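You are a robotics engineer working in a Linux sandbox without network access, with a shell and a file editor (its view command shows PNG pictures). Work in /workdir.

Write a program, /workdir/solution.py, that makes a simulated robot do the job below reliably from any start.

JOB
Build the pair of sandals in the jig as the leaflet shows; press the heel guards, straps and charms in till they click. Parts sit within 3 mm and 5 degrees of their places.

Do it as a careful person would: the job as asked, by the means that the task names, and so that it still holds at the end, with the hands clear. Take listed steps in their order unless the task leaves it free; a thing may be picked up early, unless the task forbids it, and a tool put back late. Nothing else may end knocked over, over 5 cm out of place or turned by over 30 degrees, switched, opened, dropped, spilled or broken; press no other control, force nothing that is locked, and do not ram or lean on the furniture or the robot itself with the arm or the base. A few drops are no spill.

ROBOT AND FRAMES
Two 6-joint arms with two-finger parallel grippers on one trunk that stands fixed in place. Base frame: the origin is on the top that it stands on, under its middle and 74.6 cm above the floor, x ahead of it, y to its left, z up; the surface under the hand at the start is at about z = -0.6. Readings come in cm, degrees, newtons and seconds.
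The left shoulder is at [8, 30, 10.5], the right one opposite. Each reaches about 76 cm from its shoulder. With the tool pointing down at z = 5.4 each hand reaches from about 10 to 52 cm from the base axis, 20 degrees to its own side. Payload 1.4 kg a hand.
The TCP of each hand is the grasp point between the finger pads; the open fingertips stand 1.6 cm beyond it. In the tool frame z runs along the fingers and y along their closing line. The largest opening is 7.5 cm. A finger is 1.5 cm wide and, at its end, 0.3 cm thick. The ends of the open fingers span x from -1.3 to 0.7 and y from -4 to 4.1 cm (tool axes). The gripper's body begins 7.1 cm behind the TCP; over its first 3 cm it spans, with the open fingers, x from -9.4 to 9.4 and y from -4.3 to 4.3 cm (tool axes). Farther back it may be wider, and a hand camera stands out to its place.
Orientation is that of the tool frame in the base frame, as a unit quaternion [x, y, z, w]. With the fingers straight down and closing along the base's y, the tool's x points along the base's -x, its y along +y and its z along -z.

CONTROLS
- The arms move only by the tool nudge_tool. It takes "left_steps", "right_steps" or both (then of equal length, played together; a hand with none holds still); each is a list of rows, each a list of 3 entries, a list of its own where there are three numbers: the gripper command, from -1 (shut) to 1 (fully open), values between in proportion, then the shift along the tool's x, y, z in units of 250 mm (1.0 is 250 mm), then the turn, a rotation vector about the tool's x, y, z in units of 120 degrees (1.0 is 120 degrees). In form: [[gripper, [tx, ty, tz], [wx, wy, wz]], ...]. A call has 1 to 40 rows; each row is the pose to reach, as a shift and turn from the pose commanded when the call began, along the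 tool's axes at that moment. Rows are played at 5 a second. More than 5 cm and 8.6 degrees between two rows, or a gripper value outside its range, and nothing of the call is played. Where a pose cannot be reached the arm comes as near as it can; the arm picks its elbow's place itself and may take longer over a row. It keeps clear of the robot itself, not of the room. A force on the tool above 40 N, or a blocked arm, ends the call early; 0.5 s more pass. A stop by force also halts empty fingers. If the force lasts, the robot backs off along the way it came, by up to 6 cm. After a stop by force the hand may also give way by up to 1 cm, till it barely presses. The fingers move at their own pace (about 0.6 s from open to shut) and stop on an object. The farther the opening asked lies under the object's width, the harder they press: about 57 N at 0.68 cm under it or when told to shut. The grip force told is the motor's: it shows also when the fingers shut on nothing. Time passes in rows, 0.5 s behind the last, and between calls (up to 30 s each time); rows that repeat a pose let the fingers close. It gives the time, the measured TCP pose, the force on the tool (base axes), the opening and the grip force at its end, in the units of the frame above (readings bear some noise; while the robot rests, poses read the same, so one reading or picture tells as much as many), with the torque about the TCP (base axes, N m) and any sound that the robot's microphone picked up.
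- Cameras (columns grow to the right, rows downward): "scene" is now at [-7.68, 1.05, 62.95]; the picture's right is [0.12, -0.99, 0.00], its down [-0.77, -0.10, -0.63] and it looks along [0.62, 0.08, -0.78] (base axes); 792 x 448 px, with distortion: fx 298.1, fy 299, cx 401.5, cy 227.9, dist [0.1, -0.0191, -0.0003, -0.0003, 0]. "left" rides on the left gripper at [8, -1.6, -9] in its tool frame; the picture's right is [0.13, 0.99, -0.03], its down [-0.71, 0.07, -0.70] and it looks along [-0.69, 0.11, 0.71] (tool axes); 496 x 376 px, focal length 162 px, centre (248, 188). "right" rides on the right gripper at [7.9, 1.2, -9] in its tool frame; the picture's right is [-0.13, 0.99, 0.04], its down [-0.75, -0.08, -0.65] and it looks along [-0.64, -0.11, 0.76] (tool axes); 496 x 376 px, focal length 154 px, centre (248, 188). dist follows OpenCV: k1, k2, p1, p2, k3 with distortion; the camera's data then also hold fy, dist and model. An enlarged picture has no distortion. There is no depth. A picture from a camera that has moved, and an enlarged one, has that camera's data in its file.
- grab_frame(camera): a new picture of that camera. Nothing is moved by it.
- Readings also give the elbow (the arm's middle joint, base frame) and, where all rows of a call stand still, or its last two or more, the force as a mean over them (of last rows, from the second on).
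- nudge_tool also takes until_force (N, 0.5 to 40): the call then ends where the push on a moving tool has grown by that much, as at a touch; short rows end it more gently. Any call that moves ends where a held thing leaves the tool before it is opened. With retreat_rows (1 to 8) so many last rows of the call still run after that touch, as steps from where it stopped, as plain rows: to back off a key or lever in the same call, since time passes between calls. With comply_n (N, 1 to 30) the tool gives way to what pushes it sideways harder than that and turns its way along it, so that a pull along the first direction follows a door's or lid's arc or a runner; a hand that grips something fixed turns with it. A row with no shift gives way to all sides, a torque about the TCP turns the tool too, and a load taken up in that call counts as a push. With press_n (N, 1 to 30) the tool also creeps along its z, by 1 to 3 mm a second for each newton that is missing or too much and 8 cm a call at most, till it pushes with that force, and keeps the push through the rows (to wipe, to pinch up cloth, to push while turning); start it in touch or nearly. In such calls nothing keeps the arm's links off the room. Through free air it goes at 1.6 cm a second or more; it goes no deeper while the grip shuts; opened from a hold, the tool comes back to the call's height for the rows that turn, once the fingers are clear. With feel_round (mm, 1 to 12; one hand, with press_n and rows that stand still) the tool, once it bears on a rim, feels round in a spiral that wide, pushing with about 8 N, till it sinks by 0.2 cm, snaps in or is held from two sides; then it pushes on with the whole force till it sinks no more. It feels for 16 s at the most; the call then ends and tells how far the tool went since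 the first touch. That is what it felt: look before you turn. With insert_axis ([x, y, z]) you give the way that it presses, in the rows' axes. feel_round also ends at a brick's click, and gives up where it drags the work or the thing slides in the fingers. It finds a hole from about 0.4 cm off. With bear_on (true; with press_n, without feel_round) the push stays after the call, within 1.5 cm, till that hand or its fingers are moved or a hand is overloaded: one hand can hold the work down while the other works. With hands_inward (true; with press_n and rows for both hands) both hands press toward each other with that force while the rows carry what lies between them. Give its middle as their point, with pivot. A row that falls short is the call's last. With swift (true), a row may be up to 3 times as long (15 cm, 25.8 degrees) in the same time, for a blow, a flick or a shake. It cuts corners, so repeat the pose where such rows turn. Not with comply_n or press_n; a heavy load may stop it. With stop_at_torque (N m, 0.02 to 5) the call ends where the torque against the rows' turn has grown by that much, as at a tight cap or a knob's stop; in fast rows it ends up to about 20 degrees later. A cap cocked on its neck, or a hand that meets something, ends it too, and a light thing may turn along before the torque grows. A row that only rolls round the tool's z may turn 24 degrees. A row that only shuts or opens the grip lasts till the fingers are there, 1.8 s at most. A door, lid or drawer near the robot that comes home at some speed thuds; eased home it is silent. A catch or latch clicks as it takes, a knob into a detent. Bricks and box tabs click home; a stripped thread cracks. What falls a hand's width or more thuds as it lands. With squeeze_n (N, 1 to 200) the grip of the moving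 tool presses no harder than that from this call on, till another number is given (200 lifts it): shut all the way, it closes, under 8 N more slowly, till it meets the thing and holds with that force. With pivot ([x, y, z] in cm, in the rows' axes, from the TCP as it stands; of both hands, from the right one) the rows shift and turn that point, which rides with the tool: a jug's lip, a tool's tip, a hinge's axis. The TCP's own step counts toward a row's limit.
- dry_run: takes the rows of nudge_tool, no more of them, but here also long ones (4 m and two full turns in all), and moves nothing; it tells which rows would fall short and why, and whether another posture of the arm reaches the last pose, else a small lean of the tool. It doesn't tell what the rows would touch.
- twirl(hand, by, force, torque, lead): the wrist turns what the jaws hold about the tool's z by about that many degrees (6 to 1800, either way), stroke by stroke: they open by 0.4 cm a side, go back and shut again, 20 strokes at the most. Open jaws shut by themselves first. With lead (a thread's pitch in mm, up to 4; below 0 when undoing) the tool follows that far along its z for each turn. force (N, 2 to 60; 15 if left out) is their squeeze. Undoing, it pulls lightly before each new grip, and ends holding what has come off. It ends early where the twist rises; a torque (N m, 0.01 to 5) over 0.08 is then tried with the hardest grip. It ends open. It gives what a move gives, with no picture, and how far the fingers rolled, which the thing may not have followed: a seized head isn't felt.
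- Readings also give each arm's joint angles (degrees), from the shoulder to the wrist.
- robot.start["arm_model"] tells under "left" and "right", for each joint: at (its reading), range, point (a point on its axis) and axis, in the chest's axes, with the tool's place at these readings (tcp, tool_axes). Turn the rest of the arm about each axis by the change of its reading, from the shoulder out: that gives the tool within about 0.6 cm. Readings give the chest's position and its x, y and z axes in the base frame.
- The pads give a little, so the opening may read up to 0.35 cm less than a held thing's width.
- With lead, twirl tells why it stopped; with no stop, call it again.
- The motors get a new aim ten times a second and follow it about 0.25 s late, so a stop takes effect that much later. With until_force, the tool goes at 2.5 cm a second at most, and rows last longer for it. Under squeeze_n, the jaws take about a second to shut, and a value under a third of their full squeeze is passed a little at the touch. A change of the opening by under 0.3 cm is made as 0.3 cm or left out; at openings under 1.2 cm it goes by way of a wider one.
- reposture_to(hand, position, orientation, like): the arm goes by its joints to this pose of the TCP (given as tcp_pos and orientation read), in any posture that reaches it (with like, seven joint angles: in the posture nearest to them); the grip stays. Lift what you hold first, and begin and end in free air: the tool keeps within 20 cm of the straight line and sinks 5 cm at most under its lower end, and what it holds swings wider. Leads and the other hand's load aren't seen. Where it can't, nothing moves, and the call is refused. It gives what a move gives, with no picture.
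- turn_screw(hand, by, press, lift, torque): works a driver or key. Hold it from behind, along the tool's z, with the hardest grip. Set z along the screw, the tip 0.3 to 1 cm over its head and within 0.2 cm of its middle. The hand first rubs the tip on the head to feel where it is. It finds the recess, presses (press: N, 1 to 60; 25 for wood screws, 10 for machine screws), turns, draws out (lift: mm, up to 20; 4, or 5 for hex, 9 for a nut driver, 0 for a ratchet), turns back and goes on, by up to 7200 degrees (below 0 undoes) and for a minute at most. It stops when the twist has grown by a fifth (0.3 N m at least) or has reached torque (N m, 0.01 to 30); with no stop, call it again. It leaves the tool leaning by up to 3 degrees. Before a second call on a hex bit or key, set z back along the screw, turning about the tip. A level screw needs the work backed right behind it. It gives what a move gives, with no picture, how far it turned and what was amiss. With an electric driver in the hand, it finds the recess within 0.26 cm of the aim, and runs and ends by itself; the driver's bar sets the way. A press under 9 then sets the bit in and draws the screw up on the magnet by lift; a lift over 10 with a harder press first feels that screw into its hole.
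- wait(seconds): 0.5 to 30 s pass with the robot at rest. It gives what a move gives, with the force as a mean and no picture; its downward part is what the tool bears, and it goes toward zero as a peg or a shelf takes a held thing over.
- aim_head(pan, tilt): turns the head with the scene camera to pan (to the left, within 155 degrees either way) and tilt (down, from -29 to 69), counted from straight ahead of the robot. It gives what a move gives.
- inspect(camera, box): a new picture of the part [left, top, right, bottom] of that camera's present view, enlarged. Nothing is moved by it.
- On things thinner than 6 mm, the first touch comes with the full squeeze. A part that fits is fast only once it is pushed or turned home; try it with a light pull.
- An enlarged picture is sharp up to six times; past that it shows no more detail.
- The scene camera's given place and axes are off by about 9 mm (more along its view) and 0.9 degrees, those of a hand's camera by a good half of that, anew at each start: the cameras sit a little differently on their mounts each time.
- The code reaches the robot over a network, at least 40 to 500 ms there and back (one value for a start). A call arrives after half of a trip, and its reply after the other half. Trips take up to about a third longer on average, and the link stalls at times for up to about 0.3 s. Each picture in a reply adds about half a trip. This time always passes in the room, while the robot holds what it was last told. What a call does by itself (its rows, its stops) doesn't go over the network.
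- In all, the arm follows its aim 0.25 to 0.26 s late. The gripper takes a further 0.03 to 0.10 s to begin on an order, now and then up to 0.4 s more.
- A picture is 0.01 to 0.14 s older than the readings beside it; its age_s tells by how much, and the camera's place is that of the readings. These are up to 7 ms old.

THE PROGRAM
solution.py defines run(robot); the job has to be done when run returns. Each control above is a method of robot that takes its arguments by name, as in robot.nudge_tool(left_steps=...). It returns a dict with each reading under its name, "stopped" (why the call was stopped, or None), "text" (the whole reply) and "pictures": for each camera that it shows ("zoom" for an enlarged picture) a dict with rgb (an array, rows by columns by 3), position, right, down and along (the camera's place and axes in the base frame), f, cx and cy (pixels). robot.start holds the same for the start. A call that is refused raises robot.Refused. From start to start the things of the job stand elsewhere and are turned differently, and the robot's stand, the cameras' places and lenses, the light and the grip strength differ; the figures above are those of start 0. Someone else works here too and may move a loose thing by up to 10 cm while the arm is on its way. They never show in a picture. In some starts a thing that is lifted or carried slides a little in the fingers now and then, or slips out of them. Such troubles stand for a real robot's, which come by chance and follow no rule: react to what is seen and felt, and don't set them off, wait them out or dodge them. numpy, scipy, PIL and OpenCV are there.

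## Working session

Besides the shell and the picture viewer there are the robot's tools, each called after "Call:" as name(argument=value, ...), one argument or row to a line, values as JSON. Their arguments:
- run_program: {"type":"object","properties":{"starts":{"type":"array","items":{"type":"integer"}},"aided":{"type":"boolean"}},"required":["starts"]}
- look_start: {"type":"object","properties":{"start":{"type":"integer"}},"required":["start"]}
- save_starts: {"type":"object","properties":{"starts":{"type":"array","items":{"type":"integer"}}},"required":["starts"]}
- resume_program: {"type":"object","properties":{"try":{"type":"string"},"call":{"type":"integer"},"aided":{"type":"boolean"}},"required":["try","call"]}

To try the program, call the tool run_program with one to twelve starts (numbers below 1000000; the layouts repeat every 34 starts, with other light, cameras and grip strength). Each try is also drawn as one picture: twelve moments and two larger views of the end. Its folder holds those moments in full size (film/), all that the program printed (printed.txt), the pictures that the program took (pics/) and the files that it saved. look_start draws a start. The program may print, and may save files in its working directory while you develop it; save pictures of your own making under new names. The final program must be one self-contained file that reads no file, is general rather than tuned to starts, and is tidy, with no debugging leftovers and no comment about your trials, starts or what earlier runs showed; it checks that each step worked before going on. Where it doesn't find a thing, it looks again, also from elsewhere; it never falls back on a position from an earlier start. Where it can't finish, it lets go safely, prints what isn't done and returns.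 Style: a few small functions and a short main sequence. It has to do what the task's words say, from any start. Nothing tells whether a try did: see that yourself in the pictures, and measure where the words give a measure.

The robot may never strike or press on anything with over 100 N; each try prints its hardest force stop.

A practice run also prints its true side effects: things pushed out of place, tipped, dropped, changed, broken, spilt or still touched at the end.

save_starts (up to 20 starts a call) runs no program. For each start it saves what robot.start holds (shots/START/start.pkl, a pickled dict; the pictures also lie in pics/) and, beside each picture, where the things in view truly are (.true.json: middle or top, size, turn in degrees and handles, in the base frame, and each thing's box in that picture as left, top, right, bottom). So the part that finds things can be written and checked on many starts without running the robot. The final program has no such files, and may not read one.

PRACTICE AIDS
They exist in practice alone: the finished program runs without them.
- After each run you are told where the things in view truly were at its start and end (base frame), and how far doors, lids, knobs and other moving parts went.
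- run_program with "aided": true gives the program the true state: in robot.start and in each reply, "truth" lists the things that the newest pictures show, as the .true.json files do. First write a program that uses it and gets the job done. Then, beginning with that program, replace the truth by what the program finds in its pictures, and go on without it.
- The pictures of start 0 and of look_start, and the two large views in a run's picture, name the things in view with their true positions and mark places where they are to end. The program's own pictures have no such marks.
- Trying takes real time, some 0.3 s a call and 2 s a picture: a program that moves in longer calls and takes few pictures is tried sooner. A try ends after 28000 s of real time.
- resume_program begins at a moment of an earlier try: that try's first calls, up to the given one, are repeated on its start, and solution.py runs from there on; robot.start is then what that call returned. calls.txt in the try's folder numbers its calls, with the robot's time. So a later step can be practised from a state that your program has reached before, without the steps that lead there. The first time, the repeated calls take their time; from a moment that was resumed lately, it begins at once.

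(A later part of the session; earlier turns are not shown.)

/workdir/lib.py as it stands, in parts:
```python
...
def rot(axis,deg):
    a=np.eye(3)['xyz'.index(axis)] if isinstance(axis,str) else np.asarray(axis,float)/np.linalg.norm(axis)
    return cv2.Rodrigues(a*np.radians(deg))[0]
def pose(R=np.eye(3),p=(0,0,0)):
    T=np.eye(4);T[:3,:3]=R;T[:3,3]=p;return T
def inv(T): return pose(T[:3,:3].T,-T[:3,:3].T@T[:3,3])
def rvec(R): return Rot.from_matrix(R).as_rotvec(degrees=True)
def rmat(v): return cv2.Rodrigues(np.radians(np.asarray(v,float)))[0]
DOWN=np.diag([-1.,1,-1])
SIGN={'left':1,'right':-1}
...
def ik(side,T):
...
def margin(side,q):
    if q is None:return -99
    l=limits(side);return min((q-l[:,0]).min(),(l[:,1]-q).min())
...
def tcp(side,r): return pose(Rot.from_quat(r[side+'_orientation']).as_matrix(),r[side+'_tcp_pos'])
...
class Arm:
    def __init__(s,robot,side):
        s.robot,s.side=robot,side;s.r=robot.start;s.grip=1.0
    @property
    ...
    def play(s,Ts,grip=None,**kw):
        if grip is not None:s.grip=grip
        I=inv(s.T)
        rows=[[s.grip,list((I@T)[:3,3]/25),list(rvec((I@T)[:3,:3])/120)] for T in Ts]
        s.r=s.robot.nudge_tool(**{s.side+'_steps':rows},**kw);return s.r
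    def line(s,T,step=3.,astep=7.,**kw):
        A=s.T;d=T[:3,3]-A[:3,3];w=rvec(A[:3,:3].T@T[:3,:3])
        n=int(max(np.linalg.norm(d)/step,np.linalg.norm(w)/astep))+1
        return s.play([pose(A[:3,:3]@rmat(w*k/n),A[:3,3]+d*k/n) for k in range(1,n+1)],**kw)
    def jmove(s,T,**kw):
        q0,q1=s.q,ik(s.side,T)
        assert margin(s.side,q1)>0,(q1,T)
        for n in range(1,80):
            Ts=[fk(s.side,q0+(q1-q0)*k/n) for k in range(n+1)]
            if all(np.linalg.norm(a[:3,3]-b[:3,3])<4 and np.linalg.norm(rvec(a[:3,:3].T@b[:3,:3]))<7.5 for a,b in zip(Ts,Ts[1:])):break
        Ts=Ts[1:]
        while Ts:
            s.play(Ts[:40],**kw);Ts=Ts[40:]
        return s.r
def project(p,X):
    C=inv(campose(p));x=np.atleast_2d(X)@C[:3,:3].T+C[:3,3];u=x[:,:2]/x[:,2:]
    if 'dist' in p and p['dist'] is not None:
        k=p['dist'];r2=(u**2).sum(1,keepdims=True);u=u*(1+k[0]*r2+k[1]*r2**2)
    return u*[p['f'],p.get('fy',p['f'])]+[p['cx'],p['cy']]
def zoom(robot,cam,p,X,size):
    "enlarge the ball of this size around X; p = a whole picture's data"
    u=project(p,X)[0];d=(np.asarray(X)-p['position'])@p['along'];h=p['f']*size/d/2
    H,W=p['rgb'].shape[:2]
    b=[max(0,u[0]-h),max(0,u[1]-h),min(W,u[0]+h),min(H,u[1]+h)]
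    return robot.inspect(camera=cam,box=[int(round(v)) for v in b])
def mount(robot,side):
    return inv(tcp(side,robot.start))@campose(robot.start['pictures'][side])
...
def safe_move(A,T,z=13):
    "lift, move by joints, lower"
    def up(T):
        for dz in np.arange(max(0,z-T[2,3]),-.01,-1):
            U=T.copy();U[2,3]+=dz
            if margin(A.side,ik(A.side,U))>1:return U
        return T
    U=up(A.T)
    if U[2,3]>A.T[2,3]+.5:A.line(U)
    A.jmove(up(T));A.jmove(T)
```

Call:
run_program(
  starts=[0,1],
)

```text
start 0: the program crashed; ended at 41 s after 45 calls; force stops 0; side effects: none; picture: runs/009_start0/film.png
truly, at the start (base frame, cm): left-foot sandal sole middle [42.6, -45.7, 0.5], turned -108.0 degrees; round heel cushion middle [41.9, 19.6, -0.2], turned 24.0 degrees; square toe cushion middle [21.4, 4.5, -0.2], turned 162.0 degrees; left-foot footbed middle [20.2, 20.3, -0.1], turned 94.0 degrees; right-foot sandal sole middle [35.5, 40.5, 0.5], turned -61.0 degrees; round heel cushion middle [38.9, -17.7, -0.2], turned -42.0 degrees; square toe cushion middle [46.6, -20.1, -0.2], turned 146.0 degrees; right-foot footbed middle [58.6, -26.1, -0.1], turned 175.0 degrees; orange heel guard middle [33.8, -26.8, 0.5], turned 134.0 degrees; orange sandal strap middle [33.3, 15.5, 1.7], turned 85.0 degrees; yellow star charm middle [21.1, -10.3, 0.1], turned -25.0 degrees; blue ball charm middle [38.1, -14.3, 0.5], turned 117.0 degrees; white cloud charm middle [45.8, 10.0, 0.0], turned 38.0 degrees; teal heel guard middle [15.2, -7.8, 0.5], turned -8.0 degrees; teal sandal strap middle [17.3, -31.9, 1.7], turned -153.0 degrees; purple flower charm middle [60.1, -26.5, 1.0], turned 105.0 degrees
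truly, at the end (base frame, cm): left-foot sandal sole middle [42.6, -45.7, 0.5], turned -108.0 degrees; round heel cushion middle [41.9, 19.6, -0.2], turned 24.0 degrees; square toe cushion middle [21.4, 4.5, -0.2], turned 162.0 degrees; left-foot footbed middle [20.2, 20.3, -0.1], turned 94.0 degrees; right-foot sandal sole middle [35.5, 40.5, 0.5], turned -61.0 degrees; round heel cushion middle [38.9, -17.7, -0.2], turned -42.0 degrees; square toe cushion middle [46.6, -20.1, -0.2], turned 146.0 degrees; right-foot footbed middle [58.6, -26.1, -0.1], turned 175.0 degrees; orange heel guard middle [33.8, -26.8, 0.5], turned 134.0 degrees; orange sandal strap middle [33.3, 15.5, 1.7], turned 85.0 degrees; yellow star charm middle [21.1, -10.3, 0.1], turned -25.0 degrees; blue ball charm middle [38.1, -14.3, 0.5], turned 117.0 degrees; white cloud charm middle [45.8, 10.0, 0.0], turned 38.0 degrees; teal heel guard middle [15.2, -7.8, 0.5], turned -8.0 degrees; teal sandal strap middle [17.3, -31.9, 1.7], turned -153.0 degrees; red heart charm middle [23.9, -16.1, 0.1], turned -114.0 degrees
0.16] [-2.2 -2.4 -0.5] 16.0
y1 [-3.6  2.6  1.4] [0.24 0.41 0.16] [-6.3 -5.9 -2. ] 16.9
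y-1 [-2.3  3.5  2.5] [0.57 0.24 0.16] [-0.2 -0.5  0.2] 17.7
y-1 [-2.4  3.3  2.6] [0.57 0.24 0.16] [0.7 0.8 0. ] 18.5
y-1 [-2.6  2.5  1.8] [0.49 0.32 0.16] [2.  1.3 0.5] 19.3
y-1 [-2.6  2.5  1.7] [0.49 0.32 0.16] [2.8 2.2 0.9] 20.1
y-1 [-2.4  1.7  1.3] [ 0.41  0.41 -0.16] [1.9 1.7 1.3] 20.9
y-1 [-3.1  0.2 -0.1] [ 0.24  0.57 -0.08] [2.3 2.7 1.7] 21.7
y-1 [-3.1  0.2 -0.1] [ 0.16  0.65 -0.08] [1.9 2.4 1.4] 22.5
z1 [-3.1  0.1 -0.1] [ 0.16  0.65 -0.08] [2.1 2.  1.3] 23.3
z1 [-3.3 -0.2  0.1] [ 0.16  0.65 -0.08] [ 0.7  0.6 -1.2] 24.1
z1 [-3.4  0.   0.1] [ 0.16  0.65 -0.08] [0.7 2.  0.3] 24.9
z1 [-3.4 -0.4  0.1] [ 0.16  0.65 -0.08] [ 0.3  1.4 -1.1] 25.7
z1 [-3.4 -0.3  0. ] [ 0.16  0.65 -0.08] [-0.7  0.3 -1.2] 26.5
z-1 [-3.3 -0.2  0. ] [ 0.16  0.65 -0.08] [-0.4  1.6  0.2] 27.3
z-1 [-3.2 -0.1 -0.1] [ 0.16  0.65 -0.08] [-0.1  1.1  0.4] 28.1
z-1 [-3.3  0.  -0.1] [ 0.16  0.65 -0.08] [2.4 1.7 1.5] 28.9
z-1 [-3.5  0.  -0.3] [ 0.16  0.65 -0.08] [2.2 3.1 1.8] 29.7
z-1 [-4.3 -0.9 -2. ] [-0.08  0.89  0.  ] [2.3 3.7 1.6] 30.5
z-1 [-4.2 -1.  -2.1] [-0.08  0.89 -0.08] [0.3 1.6 0.2] 31.3
z-1 [-3.6 -0.8 -2.7] [ 0.    0.81 -0.08] [2.7 4.1 0.5] 32.0
servo [-2.8 -1.4 -2.3] [-0.16  0.49 -0.16] [ 0.1 -0.2 -0.2] 32.9
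servo [ 1.  -0.9  1.1] [-0.08 -0.41  0.  ] [-5.9 -3.6 -3.1] 33.6
servo [1.8 0.5 2.6] [ 0.16 -0.65  0.16] [-5.8 -4.7 -2.7] 34.5
servo [1.6 0.6 2.7] [ 0.16 -0.65  0.16] [-1.7  0.8 -0.4] 35.4
servo [1.3 1.  2.4] [ 0.16 -0.49  0.16] [-0.2  0.2  0. ] 36.1
servo [0.4 0.  0.3] [ 0.16 -0.   -0.08] [0.4 0.8 1.5] 37.0
wait [ 0.4 -0.1  0.3] [ 0.24  0.08 -0.08] [0.5 1.9 2. ] 40.5
Traceback (most recent call last):
  File "solution.py", line 22, in run
    D=inv(fk('right',q));R.play([R.T@D@x for x in Ts]);rep('dither')
                         ~~~~~~^^^^^^^^^^^^^^^^^^^^^^^
  File "/workdir/lib.py", line 55, in play
    s.r=s.robot.nudge_tool(**{s.side+'_steps':rows},**kw);return s.r
        ~~~~~~~~~~~~~~~~~~^^^^^^^^^^^^^^^^^^^^^^^^^^^^^^^
Refused: row 2 steps farther than a row can; nothing moved

start 1: the program crashed; ended at 45 s after 45 calls; force stops 0; side effects: none; picture: runs/009_start1/film.png
truly, at the start (base frame, cm): left-foot sandal sole middle [28.3, -39.8, 0.4], turned -111.0 degrees; round heel cushion middle [10.3, 4.8, -0.3], turned 33.0 degrees; square toe cushion middle [25.4, -19.5, -0.3], turned 25.0 degrees; left-foot footbed middle [32.7, 31.8, -0.2], turned -106.0 degrees; right-foot sandal sole middle [32.1, 45.2, 0.4], turned 136.0 degrees; round heel cushion middle [19.5, 23.3, -0.3], turned -7.0 degrees; square toe cushion middle [21.3, -7.4, -0.3], turned 34.0 degrees; right-foot footbed middle [-2.2, -14.2, -0.2], turned 34.0 degrees; orange heel guard middle [40.8, -29.9, 0.4], turned -48.0 degrees; orange sandal strap middle [34.4, -23.5, 1.6], turned 70.0 degrees; yellow star charm middle [17.5, 13.3, 0.0], turned -158.0 degrees; blue ball charm middle [39.1, -12.4, 0.0], turned -146.0 degrees; white cloud charm middle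 [29.9, 1.7, 0.3], turned 31.0 degrees; teal heel guard middle [7.5, 17.1, 0.4], turned -176.0 degrees; teal sandal strap middle [45.8, 29.8, 1.6], turned 94.0 degrees; purple flower charm middle [54.3, 4.1, 0.0], turned -1.0 degrees
truly, at the end (base frame, cm): round heel cushion middle [10.3, 4.8, -0.3], turned 33.0 degrees; square toe cushion middle [25.4, -19.5, -0.3], turned 25.0 degrees; left-foot footbed middle [32.7, 31.8, -0.2], turned -106.0 degrees; right-foot sandal sole middle [32.1, 45.2, 0.4], turned 136.0 degrees; round heel cushion middle [19.5, 23.3, -0.3], turned -7.0 degrees; square toe cushion middle [21.3, -7.4, -0.3], turned 34.0 degrees; right-foot footbed middle [-2.2, -14.2, -0.2], turned 34.0 degrees; orange heel guard middle [40.8, -29.9, 0.4], turned -48.0 degrees; orange sandal strap middle [34.4, -23.5, 1.6], turned 70.0 degrees; yellow star charm middle [17.5, 13.3, 0.0], turned -158.0 degrees; blue ball charm middle [39.1, -12.4, 0.0], turned -146.0 degrees; white cloud charm middle [29.9, 1.7, 0.3], turned 31.0 degrees; teal heel guard middle [7.5, 17.1, 0.4], turned -176.0 degrees; teal sandal strap middle [45.8, 29.8, 1.6], turned 94.0 degrees; purple flower charm middle [54.3, 4.1, 0.0], turned -1.0 degrees; red heart charm middle [0.4, -15.7, 0.9], turned -7.0 degrees
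-3.5 -1.3] 17.8
y1 [-2.4  3.2  2.5] [0.32 0.16 0.32] [-2.8 -3.8 -1.4] 18.6
y-1 [-2.3  3.1  2.5] [0.32 0.16 0.32] [-2.2 -3.  -1.3] 19.5
y-1 [-2.1  2.9  2.5] [0.32 0.16 0.32] [-1.3  0.4  0.1] 20.4
y-1 [-1.6  2.5  2.4] [0.32 0.16 0.16] [0.7 0.  0.2] 21.3
y-1 [-2.1  1.9  1.9] [0.32 0.32 0.16] [1.7 1.8 1.2] 22.2
y-1 [-2.1  0.6  1.3] [0.08 0.41 0.16] [3.4 3.  1.7] 23.1
y-1 [-3.3 -0.3 -0.9] [-0.08  0.57  0.16] [1.4 2.4 0.9] 24.0
y-1 [-3.3 -0.3 -0.9] [-0.08  0.57  0.16] [2.4 4.2 1.1] 24.9
z1 [-3.3 -0.3 -0.8] [-0.08  0.57  0.16] [2.1 1.9 1.2] 25.8
z1 [-3.1 -0.5 -0.8] [-0.08  0.57  0.16] [2.8 2.4 0.6] 26.7
z1 [-3.  -0.6 -0.8] [-0.08  0.57  0.16] [1.  1.7 0.2] 27.6
z1 [-3.  -0.7 -0.8] [-0.08  0.57  0.16] [ 1.   1.2 -0.6] 28.5
z1 [-3.3 -0.7 -0.6] [-0.24  0.73  0.16] [-0.3  1.4 -0.8] 29.4
z-1 [-3.2 -0.6 -0.6] [-0.08  0.73  0.16] [ 1.2  1.9 -0.4] 30.3
z-1 [-3.4 -0.4 -0.7] [-0.08  0.73  0.16] [0.6 0.8 0.5] 31.2
z-1 [-3.3 -0.6 -0.7] [-0.08  0.73  0.16] [2.9 3.1 2.6] 32.1
z-1 [-3.5 -0.4 -0.8] [-0.08  0.73  0.16] [2.9 2.9 1.9] 33.0
z-1 [-4.1 -1.3 -2.5] [-0.32  0.81  0.16] [5.  5.7 2.7] 34.0
z-1 [-3.8 -1.2 -2.8] [-0.32  0.81  0.16] [3.3 3.4 1.3] 34.9
z-1 [-3.4 -0.8 -3.8] [-0.24  0.73  0.08] [3.2 2.6 1.4] 35.8
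servo [-2.3 -0.8 -3.4] [-0.08  0.41  0.  ] [ 0.5  2.3 -0.9] 36.7
servo [ 0.6  1.1 -0.3] [ 0.24 -0.24  0.  ] [-4.4 -3.5 -2. ] 37.6
servo [ 0.8  1.  -0.1] [ 0.32 -0.32  0.  ] [ 0.9  1.  -0.8] 38.5
servo [-0.1 -0.4  1.1] [-0.08 -0.08  0.  ] [-1.7 -2.7 -2.6] 39.4
servo [ 0.2 -0.5  1. ] [-0.16 -0.16  0.  ] [-2.6 -0.9 -1. ] 40.3
servo [ 0.2 -0.4  1. ] [-0.16 -0.16  0.  ] [-1.2 -0.1 -0.1] 41.2
wait [ 0.2 -0.4  1. ] [-0.16 -0.16  0.  ] [-1.4 -1.6 -1.1] 44.9
Traceback (most recent call last):
  File "solution.py", line 22, in run
    D=inv(fk('right',q));R.play([R.T@D@x for x in Ts]);rep('dither')
                         ~~~~~~^^^^^^^^^^^^^^^^^^^^^^^
  File "/workdir/lib.py", line 55, in play
    s.r=s.robot.nudge_tool(**{s.side+'_steps':rows},**kw);return s.r
        ~~~~~~~~~~~~~~~~~~^^^^^^^^^^^^^^^^^^^^^^^^^^^^^^^
Refused: row 2 steps farther than a row can; nothing moved
```

```bash
cd /workdir; head -12 runs/009_start0/printed.txt; tail -n1 runs/009_start*/calls.txt; ls -l --time-style=full-iso runs/009_start0 runs/009_start1 | grep -E "solution|printed|film.png"; cat >> lib.py <<'E'
def load(f):
    import json
    p=json.load(open(f[:-4]+'.json'));p={k:(np.array(v) if isinstance(v,list) else v) for k,v in p.items()};p['rgb']=cv2.imread(f)[...,::-1].copy();return p
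def ortho(p,F,w,h,res):
    "picture of the plane z=0 of frame F; +y up, +x right"
    x,y=np.meshgrid(np.arange(-w/2,w/2,res)+res/2,-(np.arange(-h/2,h/2,res)+res/2))
    X=np.stack([x,y,0*x],-1).reshape(-1,3)@F[:3,:3].T+F[:3,3]
    u=project(p,X).reshape(*x.shape,2).astype('float32')
    return cv2.remap(p['rgb'],u[...,0]-.5,u[...,1]-.5,cv2.INTER_CUBIC)
def grid(im,res,step=1):
    im=im.copy();H,W=im.shape[:2]
    for k in range(-40,41):
        x=int(round(W/2+k*step/res));y=int(round(H/2-k*step/res))
        if 0<=x<W: im[:,x]=im[:,x]*.6+np.array([255,0,0] if k else [0,255,0])*.4;cv2.putText(im,'%g'%(k*step),(x+2,10),0,.35,(255,255,0),1)
        if 0<=y<H: im[y]=im[y]*.6+np.array([255,0,0] if k else [0,255,0])*.4;cv2.putText(im,'%g'%(k*step),(0,y-2),0,.35,(255,255,0),1)
    return im
def save(f,im):cv2.imwrite(f,np.ascontiguousarray(im[...,::-1]))
E
python3 - <<'E'
from lib import *
p=load('runs/005_start0/pics/008_zoom.png')
im=ortho(p,pose(rot('z',-90),[38,-2,.5]),30,34,.04)
save('v/a.png',grid(im,.04,2))
E
```

```text
arrive [-2.  -1.1  3.3] [ 0.41  0.24 -0.65] [1.2 0.7 0.6] 3.2
x1 [-2.2 -1.2  2.8] [ 0.32  0.32 -0.65] [-2.1 -2.6 -1.4] 4.0
x1 [-1.7 -1.1  2.3] [ 0.32  0.49 -0.49] [-2.7 -3.2 -1.2] 4.8
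x1 [-0.2 -1.   2.3] [ 0.4  0.4 -0.4] [-3.5 -3.3 -0.8] 5.6
x1 [ 0.7 -1.   2.9] [ 0.49  0.32 -0.4 ] [-5.5 -3.3 -2.1] 6.4
x1 [ 1.7 -0.2  3.6] [ 0.65  0.16 -0.32] [-4.1 -3.  -1.7] 7.2
x-1 [ 1.7 -0.2  3.6] [ 0.57  0.08 -0.32] [-3.3 -2.7 -1.1] 8.0
x-1 [1.3 0.1 3.7] [ 0.65  0.16 -0.32] [-2.6 -2.4 -0.1] 8.8
x-1 [1.4 0.3 3.8] [ 0.73  0.08 -0.32] [-0.7  0.8  1. ] 9.6
x-1 [-0.4 -0.2  1.6] [ 0.41  0.24 -0.16] [2.3 2.1 1.8] 10.4
x-1 [-0.8 -0.2  1.3] [ 0.4   0.4  -0.08] [2.4 0.7 0.7] 11.2
x-1 [-0.9 -0.2  1.3] [ 0.4   0.4  -0.08] [2.4 0.8 1.6] 12.0
==> runs/009_start0/calls.txt <==
44 40.5 s wait

==> runs/009_start1/calls.txt <==
44 44.9 s wait
-rw-r--r-- 1 agent agent 969730 1970-01-01 00:00:00.000000000 +0000 film.png
-rw-r--r-- 1 agent agent   3498 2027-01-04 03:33:26.056173430 +0000 printed.txt
-rw-r--r-- 1 agent agent    939 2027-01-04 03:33:04.436840394 +0000 solution.py
-rw-r--r-- 1 agent agent 1122739 1970-01-01 00:00:00.000000000 +0000 film.png
-rw-r--r-- 1 agent agent    3517 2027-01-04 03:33:28.444173531 +0000 printed.txt
-rw-r--r-- 1 agent agent     939 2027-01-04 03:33:04.868676132 +0000 solution.py
```

View /workdir/v/a.png

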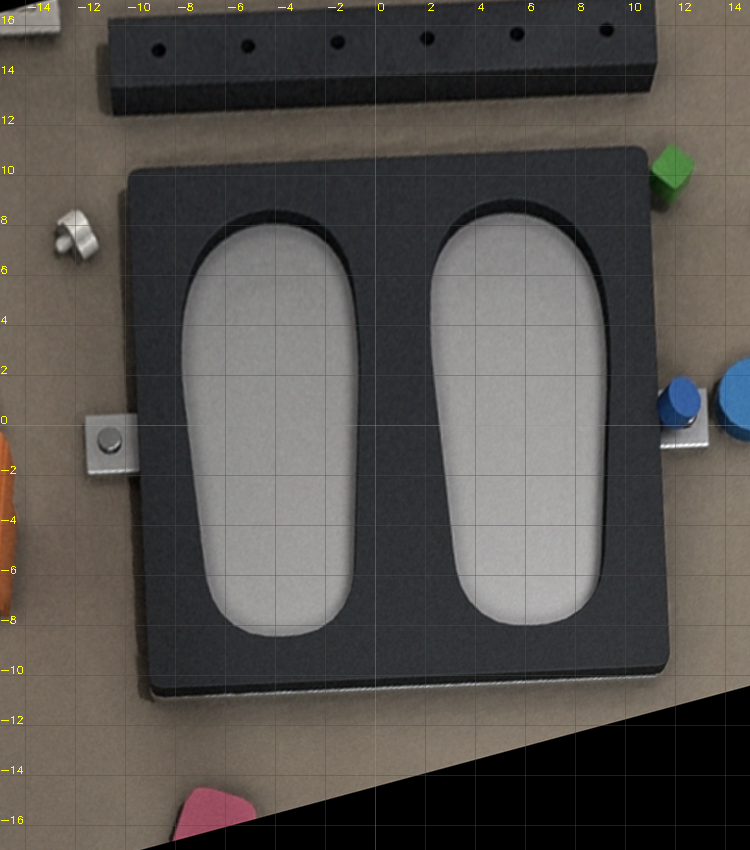

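```bash
cd /workdir; python3 - <<'E'
import re
s=open('lib.py').read()
s=s.replace("s.robot,s.side=robot,side;s.r=robot.start;s.grip=1.0","s.robot,s.side=robot,side;s.r=robot.start;s.grip=1.0;s.C=tcp(side,s.r);s.log=[]")
s=s.replace("        I=inv(s.T)\n","        I=inv(s.C)\n")
s=s.replace("rows},**kw);return s.r","rows},**kw);s.C=Ts[-1].copy();s.log.append((ik(s.side,s.C),ik(s.side,s.T),s.r[s.side+'_contact_force']));return s.r")
s=s.replace("A=s.T;d=T","A=s.C;d=T").replace("q0,q1=s.q,ik","q0,q1=ik(s.side,s.C),ik").replace("U=up(A.T)\n    if U[2,3]>A.T[2,3]+.5","U=up(A.C)\n    if U[2,3]>A.C[2,3]+.5")
s+='''
def rough_jig(p):
    res=.4;im=ortho(p,pose(rot('z',-90),[38,0,.5]),110,64,res).astype('float32').mean(2);best=(-1,)
    x,y=np.meshgrid(*[np.arange(-14,14.1,res)]*2);y=-y
    for a in range(-48,49,3):
        u,v=x*np.cos(np.radians(a))+y*np.sin(np.radians(a)),y*np.cos(np.radians(a))-x*np.sin(np.radians(a))
        t=np.where((abs(u)<10.5)&(abs(v)<10.5),np.where(np.hypot(abs(u)-4.8,np.maximum(abs(v)-5,0))<3.3,1,0),.7).astype('float32')
        m=cv2.matchTemplate(im,t,cv2.TM_CCOEFF_NORMED);_,sc,_,(i,j)=cv2.minMaxLoc(m)
        if sc>best[0]:best=sc,a,(i+t.shape[1]/2)*res-55,32-(j+t.shape[0]/2)*res
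    return pose(rot('z',best[1]-90),[38+best[3],-best[2],.5]),best[0]
def cam_now(A,M,P):
    C=A.T@M;return dict(P,position=C[:3,3],right=C[:3,0],down=C[:3,1],along=C[:3,2])
'''
open('lib.py','w').write(s)
E
python3 - <<'E'
from lib import *
for s in range(34):
    J,sc=rough_jig(load(f'shots/{s}/pics/000_scene.png'));print(s,J[:2,3],round(rvec(J[:3,:3])[2]+90),round(sc,2),end=' | ')
E
cat > solution.py <<'E'
import sys,os,time,pickle
sys.path.insert(0,'/workdir')
from lib import *
def run(robot):
    rng=np.random.default_rng(1);t0=time.time()
    arms={s:Arm(robot,s) for s in SIGN}
    P={s:robot.start['pictures'][s] for s in arms};M={s:mount(robot,s) for s in arms}
    J,_=rough_jig(robot.start['pictures']['scene']);data=[]
    def park(s):safe_move(arms[s],pose(rot('z',60*SIGN[s])@DOWN,[20,54*SIGN[s],12]))
    park('right')
    for side in SIGN:
        A=arms[side];n=0
        for tries in range(20000):
            if n>=24:break
            T=pose(rmat([*rng.normal(0,18,2),0])@rot('z',rng.uniform(-180,180))@DOWN,J[:3,3]+[rng.uniform(-16,5),rng.uniform(-14,14),rng.uniform(7,15)])
            if margin(side,ik(side,T))<4 or T[2,2]>-.8:continue
            c=inv(T@M[side])@J[:,3]
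            if abs(c[0]/c[2])>.5 or not -.6<c[1]/c[2]<-.1 or c[2]<0:continue
            n+=1;safe_move(A,T,z=10)
            r=zoom(robot,side,cam_now(A,M[side],P[side]),J[:3,3],34)
            data.append((side,r['pictures']['zoom'],A.T,ik(side,A.C)))
            if n%6==0:
                for k in range(8):
                    A.play([A.C@pose(rmat(rng.normal(0,.7,3)),rng.normal(0,.3,3))]*(1+k%2))
                A.r=robot.wait(seconds=1);A.log.append((ik(side,A.C),ik(side,A.T),None))
        park(side)
    p=robot.grab_frame(camera='scene')['pictures']['scene']
    data.append(('scene',zoom(robot,'scene',p,J[:3,3],28)['pictures']['zoom'],None,None))
    pickle.dump(dict(data=data,J=J,M=M,log={s:arms[s].log for s in arms}),open('data.pkl','wb'))
    print(time.time()-t0)
E
```

```text
0 [37.4 -2.8] 3 0.78 | 1 [31.8  4.8] -9 0.8 | 2 [ 40.2 -15.6] 15 0.84 | 3 [34.2  7.6] -30 0.77 | 4 [34.6 28. ] 6 0.77 | 5 [ 40.2 -19.2] 12 0.63 | 6 [38.2  0.8] 0 0.8 | 7 [37.4  4.4] 6 0.79 | 8 [40.6 17.2] -9 0.76 | 9 [37.   9.6] 12 0.87 | 10 [29.4 22.8] 15 0.39 | 11 [41.8 15.6] -12 0.78 | 12 [35.   1.6] 0 0.79 | 13 [32.2 23.6] 3 0.73 | 14 [37.8 -6.8] 3 0.8 | 15 [36.6 11.2] -6 0.79 | 16 [31.8  0.4] -3 0.77 | 17 [37.   5.6] -12 0.8 | 18 [31.  -4.8] -9 0.79 | 19 [35.4  8. ] 6 0.74 | 20 [37.4 21.2] -6 0.75 | 21 [32.6  3.2] 12 0.74 | 22 [33.4 16. ] 6 0.75 | 23 [31.8 20. ] 3 0.72 | 24 [40.6 15.6] -12 0.74 | 25 [38.6 12.4] -6 0.81 | 26 [39.4 16.4] -9 0.74 | 27 [ 37.8 -12. ] 6 0.77 | 28 [35.8 12.8] 12 0.76 | 29 [ 38.2 -17.2] 9 0.66 | 30 [39.  19.6] -12 0.74 | 31 [39.8  2.4] -3 0.81 | 32 [39.8 17.6] -12 0.74 | 33 [38.2 -3.2] -9 0.74 | 
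```

Call:
run_program(
  starts=[0,6,7,12],
)

```text
start 0: the program ran to its end; ended at 294 s after 239 calls; force stops 0; side effects: none; picture: runs/010_start0/film.png
truly, at the start (base frame, cm): left-foot sandal sole middle [42.6, -45.7, 0.5], turned -108.0 degrees; round heel cushion middle [41.9, 19.6, -0.2], turned 24.0 degrees; square toe cushion middle [21.4, 4.5, -0.2], turned 162.0 degrees; left-foot footbed middle [20.2, 20.3, -0.1], turned 94.0 degrees; right-foot sandal sole middle [35.5, 40.5, 0.5], turned -61.0 degrees; round heel cushion middle [38.9, -17.7, -0.2], turned -42.0 degrees; square toe cushion middle [46.6, -20.1, -0.2], turned 146.0 degrees; right-foot footbed middle [58.6, -26.1, -0.1], turned 175.0 degrees; orange heel guard middle [33.8, -26.8, 0.5], turned 134.0 degrees; orange sandal strap middle [33.3, 15.5, 1.7], turned 85.0 degrees; yellow star charm middle [21.1, -10.3, 0.1], turned -25.0 degrees; blue ball charm middle [38.1, -14.3, 0.5], turned 117.0 degrees; white cloud charm middle [45.8, 10.0, 0.0], turned 38.0 degrees; teal heel guard middle [15.2, -7.8, 0.5], turned -8.0 degrees; teal sandal strap middle [17.3, -31.9, 1.7], turned -153.0 degrees; purple flower charm middle [60.1, -26.5, 1.0], turned 105.0 degrees
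truly, at the end (base frame, cm): left-foot sandal sole middle [42.6, -45.7, 0.5], turned -108.0 degrees; round heel cushion middle [41.9, 19.6, -0.2], turned 24.0 degrees; square toe cushion middle [21.4, 4.5, -0.2], turned 162.0 degrees; left-foot footbed middle [20.2, 20.3, -0.1], turned 94.0 degrees; right-foot sandal sole middle [35.5, 40.5, 0.5], turned -61.0 degrees; round heel cushion middle [38.9, -17.7, -0.2], turned -42.0 degrees; square toe cushion middle [46.6, -20.1, -0.2], turned 146.0 degrees; right-foot footbed middle [58.6, -26.1, -0.1], turned 175.0 degrees; orange heel guard middle [33.8, -26.8, 0.5], turned 134.0 degrees; orange sandal strap middle [33.3, 15.5, 1.7], turned 85.0 degrees; yellow star charm middle [21.1, -10.3, 0.1], turned -25.0 degrees; blue ball charm middle [38.1, -14.3, 0.5], turned 117.0 degrees; white cloud charm middle [45.8, 10.0, 0.0], turned 38.0 degrees; teal heel guard middle [15.2, -7.8, 0.5], turned -8.0 degrees; teal sandal strap middle [17.3, -31.9, 1.7], turned -153.0 degrees; purple flower charm middle [60.1, -26.5, 1.0], turned 105.0 degrees
153.32124638557434

start 6: the program ran to its end; ended at 385 s after 239 calls; force stops 0; side effects: none; picture: runs/010_start6/film.png
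truly, at the start (base frame, cm): left-foot sandal sole middle [42.9, 46.2, 0.4], turned -106.0 degrees; round heel cushion middle [29.2, 19.8, -0.3], turned -80.0 degrees; square toe cushion middle [34.0, 15.5, -0.3], turned 101.0 degrees; left-foot footbed middle [26.0, -31.7, -0.2], turned 111.0 degrees; right-foot sandal sole middle [50.3, -40.9, 0.4], turned 116.0 degrees; round heel cushion middle [10.3, 11.8, -0.3], turned -117.0 degrees; square toe cushion middle [20.0, -18.1, -0.3], turned -13.0 degrees; right-foot footbed middle [23.9, 28.6, -0.2], turned -86.0 degrees; orange heel guard middle [15.6, 8.5, 0.4], turned 111.0 degrees; orange sandal strap middle [38.4, 24.5, 1.6], turned -131.0 degrees; yellow star charm middle [49.3, 17.2, 0.0], turned 16.0 degrees; blue ball charm middle [56.3, -4.5, 0.0], turned 10.0 degrees; white cloud charm middle [36.1, -19.2, -0.1], turned -69.0 degrees; teal heel guard middle [18.6, -3.3, 0.4], turned 111.0 degrees; teal sandal strap middle [42.8, -19.6, 1.6], turned 34.0 degrees; purple flower charm middle [58.5, -19.0, 0.0], turned 174.0 degrees
truly, at the end (base frame, cm): left-foot sandal sole middle [42.9, 46.2, 0.4], turned -106.0 degrees; round heel cushion middle [29.2, 19.8, -0.3], turned -80.0 degrees; square toe cushion middle [34.0, 15.5, -0.3], turned 101.0 degrees; left-foot footbed middle [26.0, -31.7, -0.2], turned 111.0 degrees; right-foot sandal sole middle [50.3, -40.9, 0.4], turned 116.0 degrees; round heel cushion middle [10.3, 11.8, -0.3], turned -117.0 degrees; square toe cushion middle [20.0, -18.1, -0.3], turned -13.0 degrees; right-foot footbed middle [23.9, 28.6, -0.2], turned -86.0 degrees; orange heel guard middle [15.6, 8.5, 0.4], turned 111.0 degrees; orange sandal strap middle [38.4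, 24.5, 1.6], turned -131.0 degrees; yellow star charm middle [49.3, 17.2, 0.0], turned 16.0 degrees; blue ball charm middle [56.3, -4.5, 0.0], turned 10.0 degrees; white cloud charm middle [36.1, -19.2, -0.1], turned -69.0 degrees; teal heel guard middle [18.6, -3.3, 0.4], turned 111.0 degrees; teal sandal strap middle [42.8, -19.6, 1.6], turned 34.0 degrees; purple flower charm middle [58.5, -19.0, 0.0], turned 174.0 degrees
184.40495467185974

start 7: the program ran to its end; ended at 303 s after 234 calls; force stops 0; side effects: none; picture: runs/010_start7/film.png
truly, at the start (base frame, cm): left-foot sandal sole middle [29.0, 44.7, 0.3], turned 100.0 degrees; round heel cushion middle [23.6, -0.7, -0.4], turned 90.0 degrees; square toe cushion middle [17.6, 22.0, -0.4], turned -73.0 degrees; left-foot footbed middle [20.5, 35.2, -0.3], turned -113.0 degrees; right-foot sandal sole middle [38.3, -39.3, 0.3], turned 128.0 degrees; round heel cushion middle [21.3, -27.7, -0.4], turned 146.0 degrees; square toe cushion middle [25.6, -15.0, -0.4], turned -42.0 degrees; right-foot footbed middle [38.4, -20.1, -0.3], turned -78.0 degrees; orange heel guard middle [14.5, -5.2, 0.3], turned -178.0 degrees; orange sandal strap middle [32.0, 24.3, 1.6], turned 178.0 degrees; yellow star charm middle [18.6, 17.5, 0.0], turned -152.0 degrees; blue ball charm middle [24.0, 20.9, 0.0], turned 92.0 degrees; white cloud charm middle [42.0, -18.4, 0.7], turned -133.0 degrees; teal heel guard middle [19.0, 10.6, 0.3], turned -50.0 degrees; teal sandal strap middle [52.1, -23.1, 1.6], turned -21.0 degrees; purple flower charm middle [46.2, -11.2, 0.0], turned -169.0 degrees
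truly, at the end (base frame, cm): left-foot sandal sole middle [29.0, 44.7, 0.3], turned 100.0 degrees; round heel cushion middle [23.6, -0.7, -0.4], turned 90.0 degrees; square toe cushion middle [17.6, 22.0, -0.4], turned -73.0 degrees; left-foot footbed middle [20.5, 35.2, -0.3], turned -113.0 degrees; right-foot sandal sole middle [38.3, -39.3, 0.3], turned 128.0 degrees; round heel cushion middle [21.3, -27.7, -0.4], turned 146.0 degrees; square toe cushion middle [25.6, -15.0, -0.4], turned -42.0 degrees; right-foot footbed middle [38.4, -20.1, -0.3], turned -78.0 degrees; orange heel guard middle [14.5, -5.2, 0.3], turned -178.0 degrees; orange sandal strap middle [32.0, 24.3, 1.6], turned 178.0 degrees; yellow star charm middle [18.6, 17.5, 0.0], turned -152.0 degrees; blue ball charm middle [24.0, 20.9, 0.0], turned 92.0 degrees; white cloud charm middle [42.0, -18.4, 0.7], turned -133.0 degrees; teal heel guard middle [19.0, 10.6, 0.3], turned -50.0 degrees; teal sandal strap middle [52.1, -23.1, 1.6], turned -21.0 degrees; purple flower charm middle [46.2, -11.2, 0.0], turned -169.0 degrees
157.82381200790405

start 12: the program ran to its end; ended at 310 s after 241 calls; force stops 0; side effects: none; picture: runs/010_start12/film.png
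truly, at the start (base frame, cm): left-foot sandal sole middle [28.8, -40.9, 0.7], turned -141.0 degrees; round heel cushion middle [28.5, 23.0, 0.0], turned -136.0 degrees; square toe cushion middle [22.0, 52.5, 0.0], turned -118.0 degrees; left-foot footbed middle [30.5, 31.7, 0.1], turned -83.0 degrees; right-foot sandal sole middle [35.9, 39.8, 0.7], turned -90.0 degrees; round heel cushion middle [60.8, 0.7, 0.0], turned -154.0 degrees; square toe cushion middle [13.6, 1.4, 0.0], turned -151.0 degrees; right-foot footbed middle [27.6, -22.8, 0.1], turned -46.0 degrees; orange heel guard middle [60.8, 8.1, 0.7], turned 174.0 degrees; orange sandal strap middle [42.8, 20.2, 1.9], turned 66.0 degrees; yellow star charm middle [20.6, -2.9, 0.3], turned -5.0 degrees; blue ball charm middle [35.5, -0.9, 0.7], turned -11.0 degrees; white cloud charm middle [31.7, -20.7, 1.1], turned 102.0 degrees; teal heel guard middle [57.0, -22.4, 0.7], turned -76.0 degrees; teal sandal strap middle [51.7, -14.8, 1.9], turned -125.0 degrees; purple flower charm middle [37.2, 14.6, 0.3], turned 87.0 degrees
truly, at the end (base frame, cm): left-foot sandal sole middle [28.8, -40.9, 0.7], turned -141.0 degrees; round heel cushion middle [28.5, 23.0, 0.0], turned -136.0 degrees; square toe cushion middle [22.0, 52.5, 0.0], turned -118.0 degrees; left-foot footbed middle [30.5, 31.7, 0.1], turned -83.0 degrees; right-foot sandal sole middle [35.9, 39.8, 0.7], turned -90.0 degrees; round heel cushion middle [60.8, 0.7, 0.0], turned -154.0 degrees; square toe cushion middle [13.6, 1.4, 0.0], turned -151.0 degrees; right-foot footbed middle [27.6, -22.8, 0.1], turned -46.0 degrees; orange heel guard middle [60.8, 8.1, 0.7], turned 174.0 degrees; orange sandal strap middle [42.8, 20.2, 1.9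], turned 66.0 degrees; yellow star charm middle [20.6, -2.9, 0.3], turned -5.0 degrees; blue ball charm middle [35.5, -0.9, 0.7], turned -11.0 degrees; white cloud charm middle [31.7, -20.7, 1.1], turned 102.0 degrees; teal heel guard middle [57.0, -22.4, 0.7], turned -76.0 degrees; teal sandal strap middle [51.7, -14.8, 1.9], turned -125.0 degrees; purple flower charm middle [37.2, 14.6, 0.3], turned 87.0 degrees
160.4853320121765
```

```bash
cd /workdir
python3 - <<'E'
from lib import *
import pickle
import matplotlib
E
python3 - <<'E'
from lib import *
import pickle
for s in (0,7):
  d=pickle.load(open(f'runs/010_start{s}/data.pkl','rb'))
  for side in SIGN:
    L=d['log'][side];c=np.array([l[0] for l in L]);q=np.array([l[1] for l in L])
    e=q-c;dc=np.diff(c,axis=0,prepend=c[:1])
    print(s,side)
    for nm,m in(('up',dc>2),('down',dc<-2)):
        print('  ',nm,np.array([e[m[:,i],i].mean() for i in range(6)]),np.array([e[m[:,i],i].std() for i in range(6)]))
    print('  drift',e[:30].mean(0),e[-30:].mean(0))
L=d['log']['right']
for l in L[20:34]:print(l[0],l[1]-l[0],l[2])
E
```

```text
0 left
   up [-0.35 -0.84 -0.47 -0.57 -0.35 -0.41] [0.16 0.34 0.35 0.28 0.11 0.22]
   down [0.28 0.79 0.74 0.53 0.43 0.48] [0.17 0.24 0.46 0.28 0.24 0.27]
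  drift [-0.02  0.16  0.22  0.08 -0.03  0.15] [-0.05 -0.16  0.34 -0.22  0.01  0.07]
0 right
   up [-0.21 -0.49 -0.6  -0.4  -0.65 -0.33] [0.22 0.25 0.37 0.35 0.15 0.19]
   down [0.27 0.87 0.31 0.68 0.45 0.48] [0.16 0.36 0.29 0.31 0.14 0.21]
  drift [-0.01  0.11 -0.04  0.07 -0.16 -0.05] [ 0.01  0.32 -0.26  0.32 -0.15  0.21]
7 left
   up [-0.11 -0.78 -0.58 -0.67 -0.49 -0.4 ] [0.33 0.31 0.43 0.3  0.21 0.25]
   down [0.39 0.8  0.8  0.75 0.64 0.71] [0.31 0.34 0.38 0.16 0.18 0.29]
  drift [-0.03 -0.02  0.14 -0.1  -0.12 -0.08] [ 0.3  -0.07  0.22  0.23  0.29  0.26]
7 right
   up [-0.13 -0.66 -0.42 -0.63 -0.6  -0.34] [0.11 0.23 0.28 0.27 0.11 0.09]
   down [0.28 0.66 0.75 0.56 0.65 0.46] [0.16 0.16 0.4  0.26 0.14 0.21]
  drift [ 0.06  0.16 -0.04  0.12 -0.22  0.01] [ 0.05 -0.15  0.29 -0.22  0.04 -0.02]
[ 47.76  -2.45 116.28  40.36  -1.37  58.56] [-0.07 -0.2   0.17  0.66 -0.58 -0.32] [1.6, 1.1, 1.4]
[ 48.52  -2.16 115.72  40.68   0.21  59.63] [-0.21 -0.54  0.57  0.18 -0.76 -0.49] [-0.9, -2.9, -1.0]
[ 48.72  -2.92 116.56  41.15   0.38  59.72] [-0.16  0.26 -0.27 -0.16 -0.85 -0.35] [-0.4, -0.5, -0.3]
[ 48.37  -3.75 117.36  40.54  -0.02  59.1 ] [ 0.1   1.05 -0.71  0.3  -0.51  0.19] [1.7, 2.8, 0.9]
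[ 48.37  -3.75 117.36  40.54  -0.02  59.1 ] [ 0.1   1.05 -0.71  0.3  -0.51  0.19] None
[ 34.75  12.82  87.03  70.4  -16.51   6.48] [ 0.19 -1.01  1.3  -1.01  0.6   0.56] [-4.0, -1.6, -2.2]
[ 34.75  12.82  87.03  70.4  -16.51   6.48] [ 0.19 -1.01  1.3  -1.01  0.6   0.56] [-3.4, -1.4, -1.9]
[ 40.64  16.87  97.16  47.77 -15.23 113.68] [-0.02 -0.76 -0.13  0.15 -0.39 -0.26] [2.8, 0.7, 1.7]
[ 40.64  16.87  97.16  47.77 -15.23 113.68] [-0.02 -0.76 -0.11  0.13 -0.39 -0.26] [0.6, -0.2, 0.8]
[ 49.23 -11.75 118.71  44.21  10.45  22.39] [-0.12  0.79 -0.63  0.19 -0.62  0.55] [4.4, 3.5, 2.1]
[ 49.23 -11.75 118.71  44.21  10.45  22.39] [-0.08  0.56 -0.27  0.12 -0.54  0.45] [1.6, 0.5, 1.5]
[  57.82   19.22   94.18   53.01   16.63 -107.2 ] [-0.06 -1.14  1.36 -0.83 -0.55  0.5 ] [-2.7, -5.7, -2.4]
[  57.82   20.03   97.33   49.05   16.63 -107.2 ] [ 0.16 -1.03 -0.27  0.49 -0.62  0.47] [0.2, 0.0, 1.8]
[  57.82   19.22   94.18   53.01   16.63 -107.2 ] [ 0.22 -0.26  0.94 -0.47 -0.57  0.52] [-1.0, -2.3, -2.0]Traceback (most recent call last):
  File "<stdin>", line 3, in <module>
ModuleNotFoundError: No module named 'matplotlib'
```

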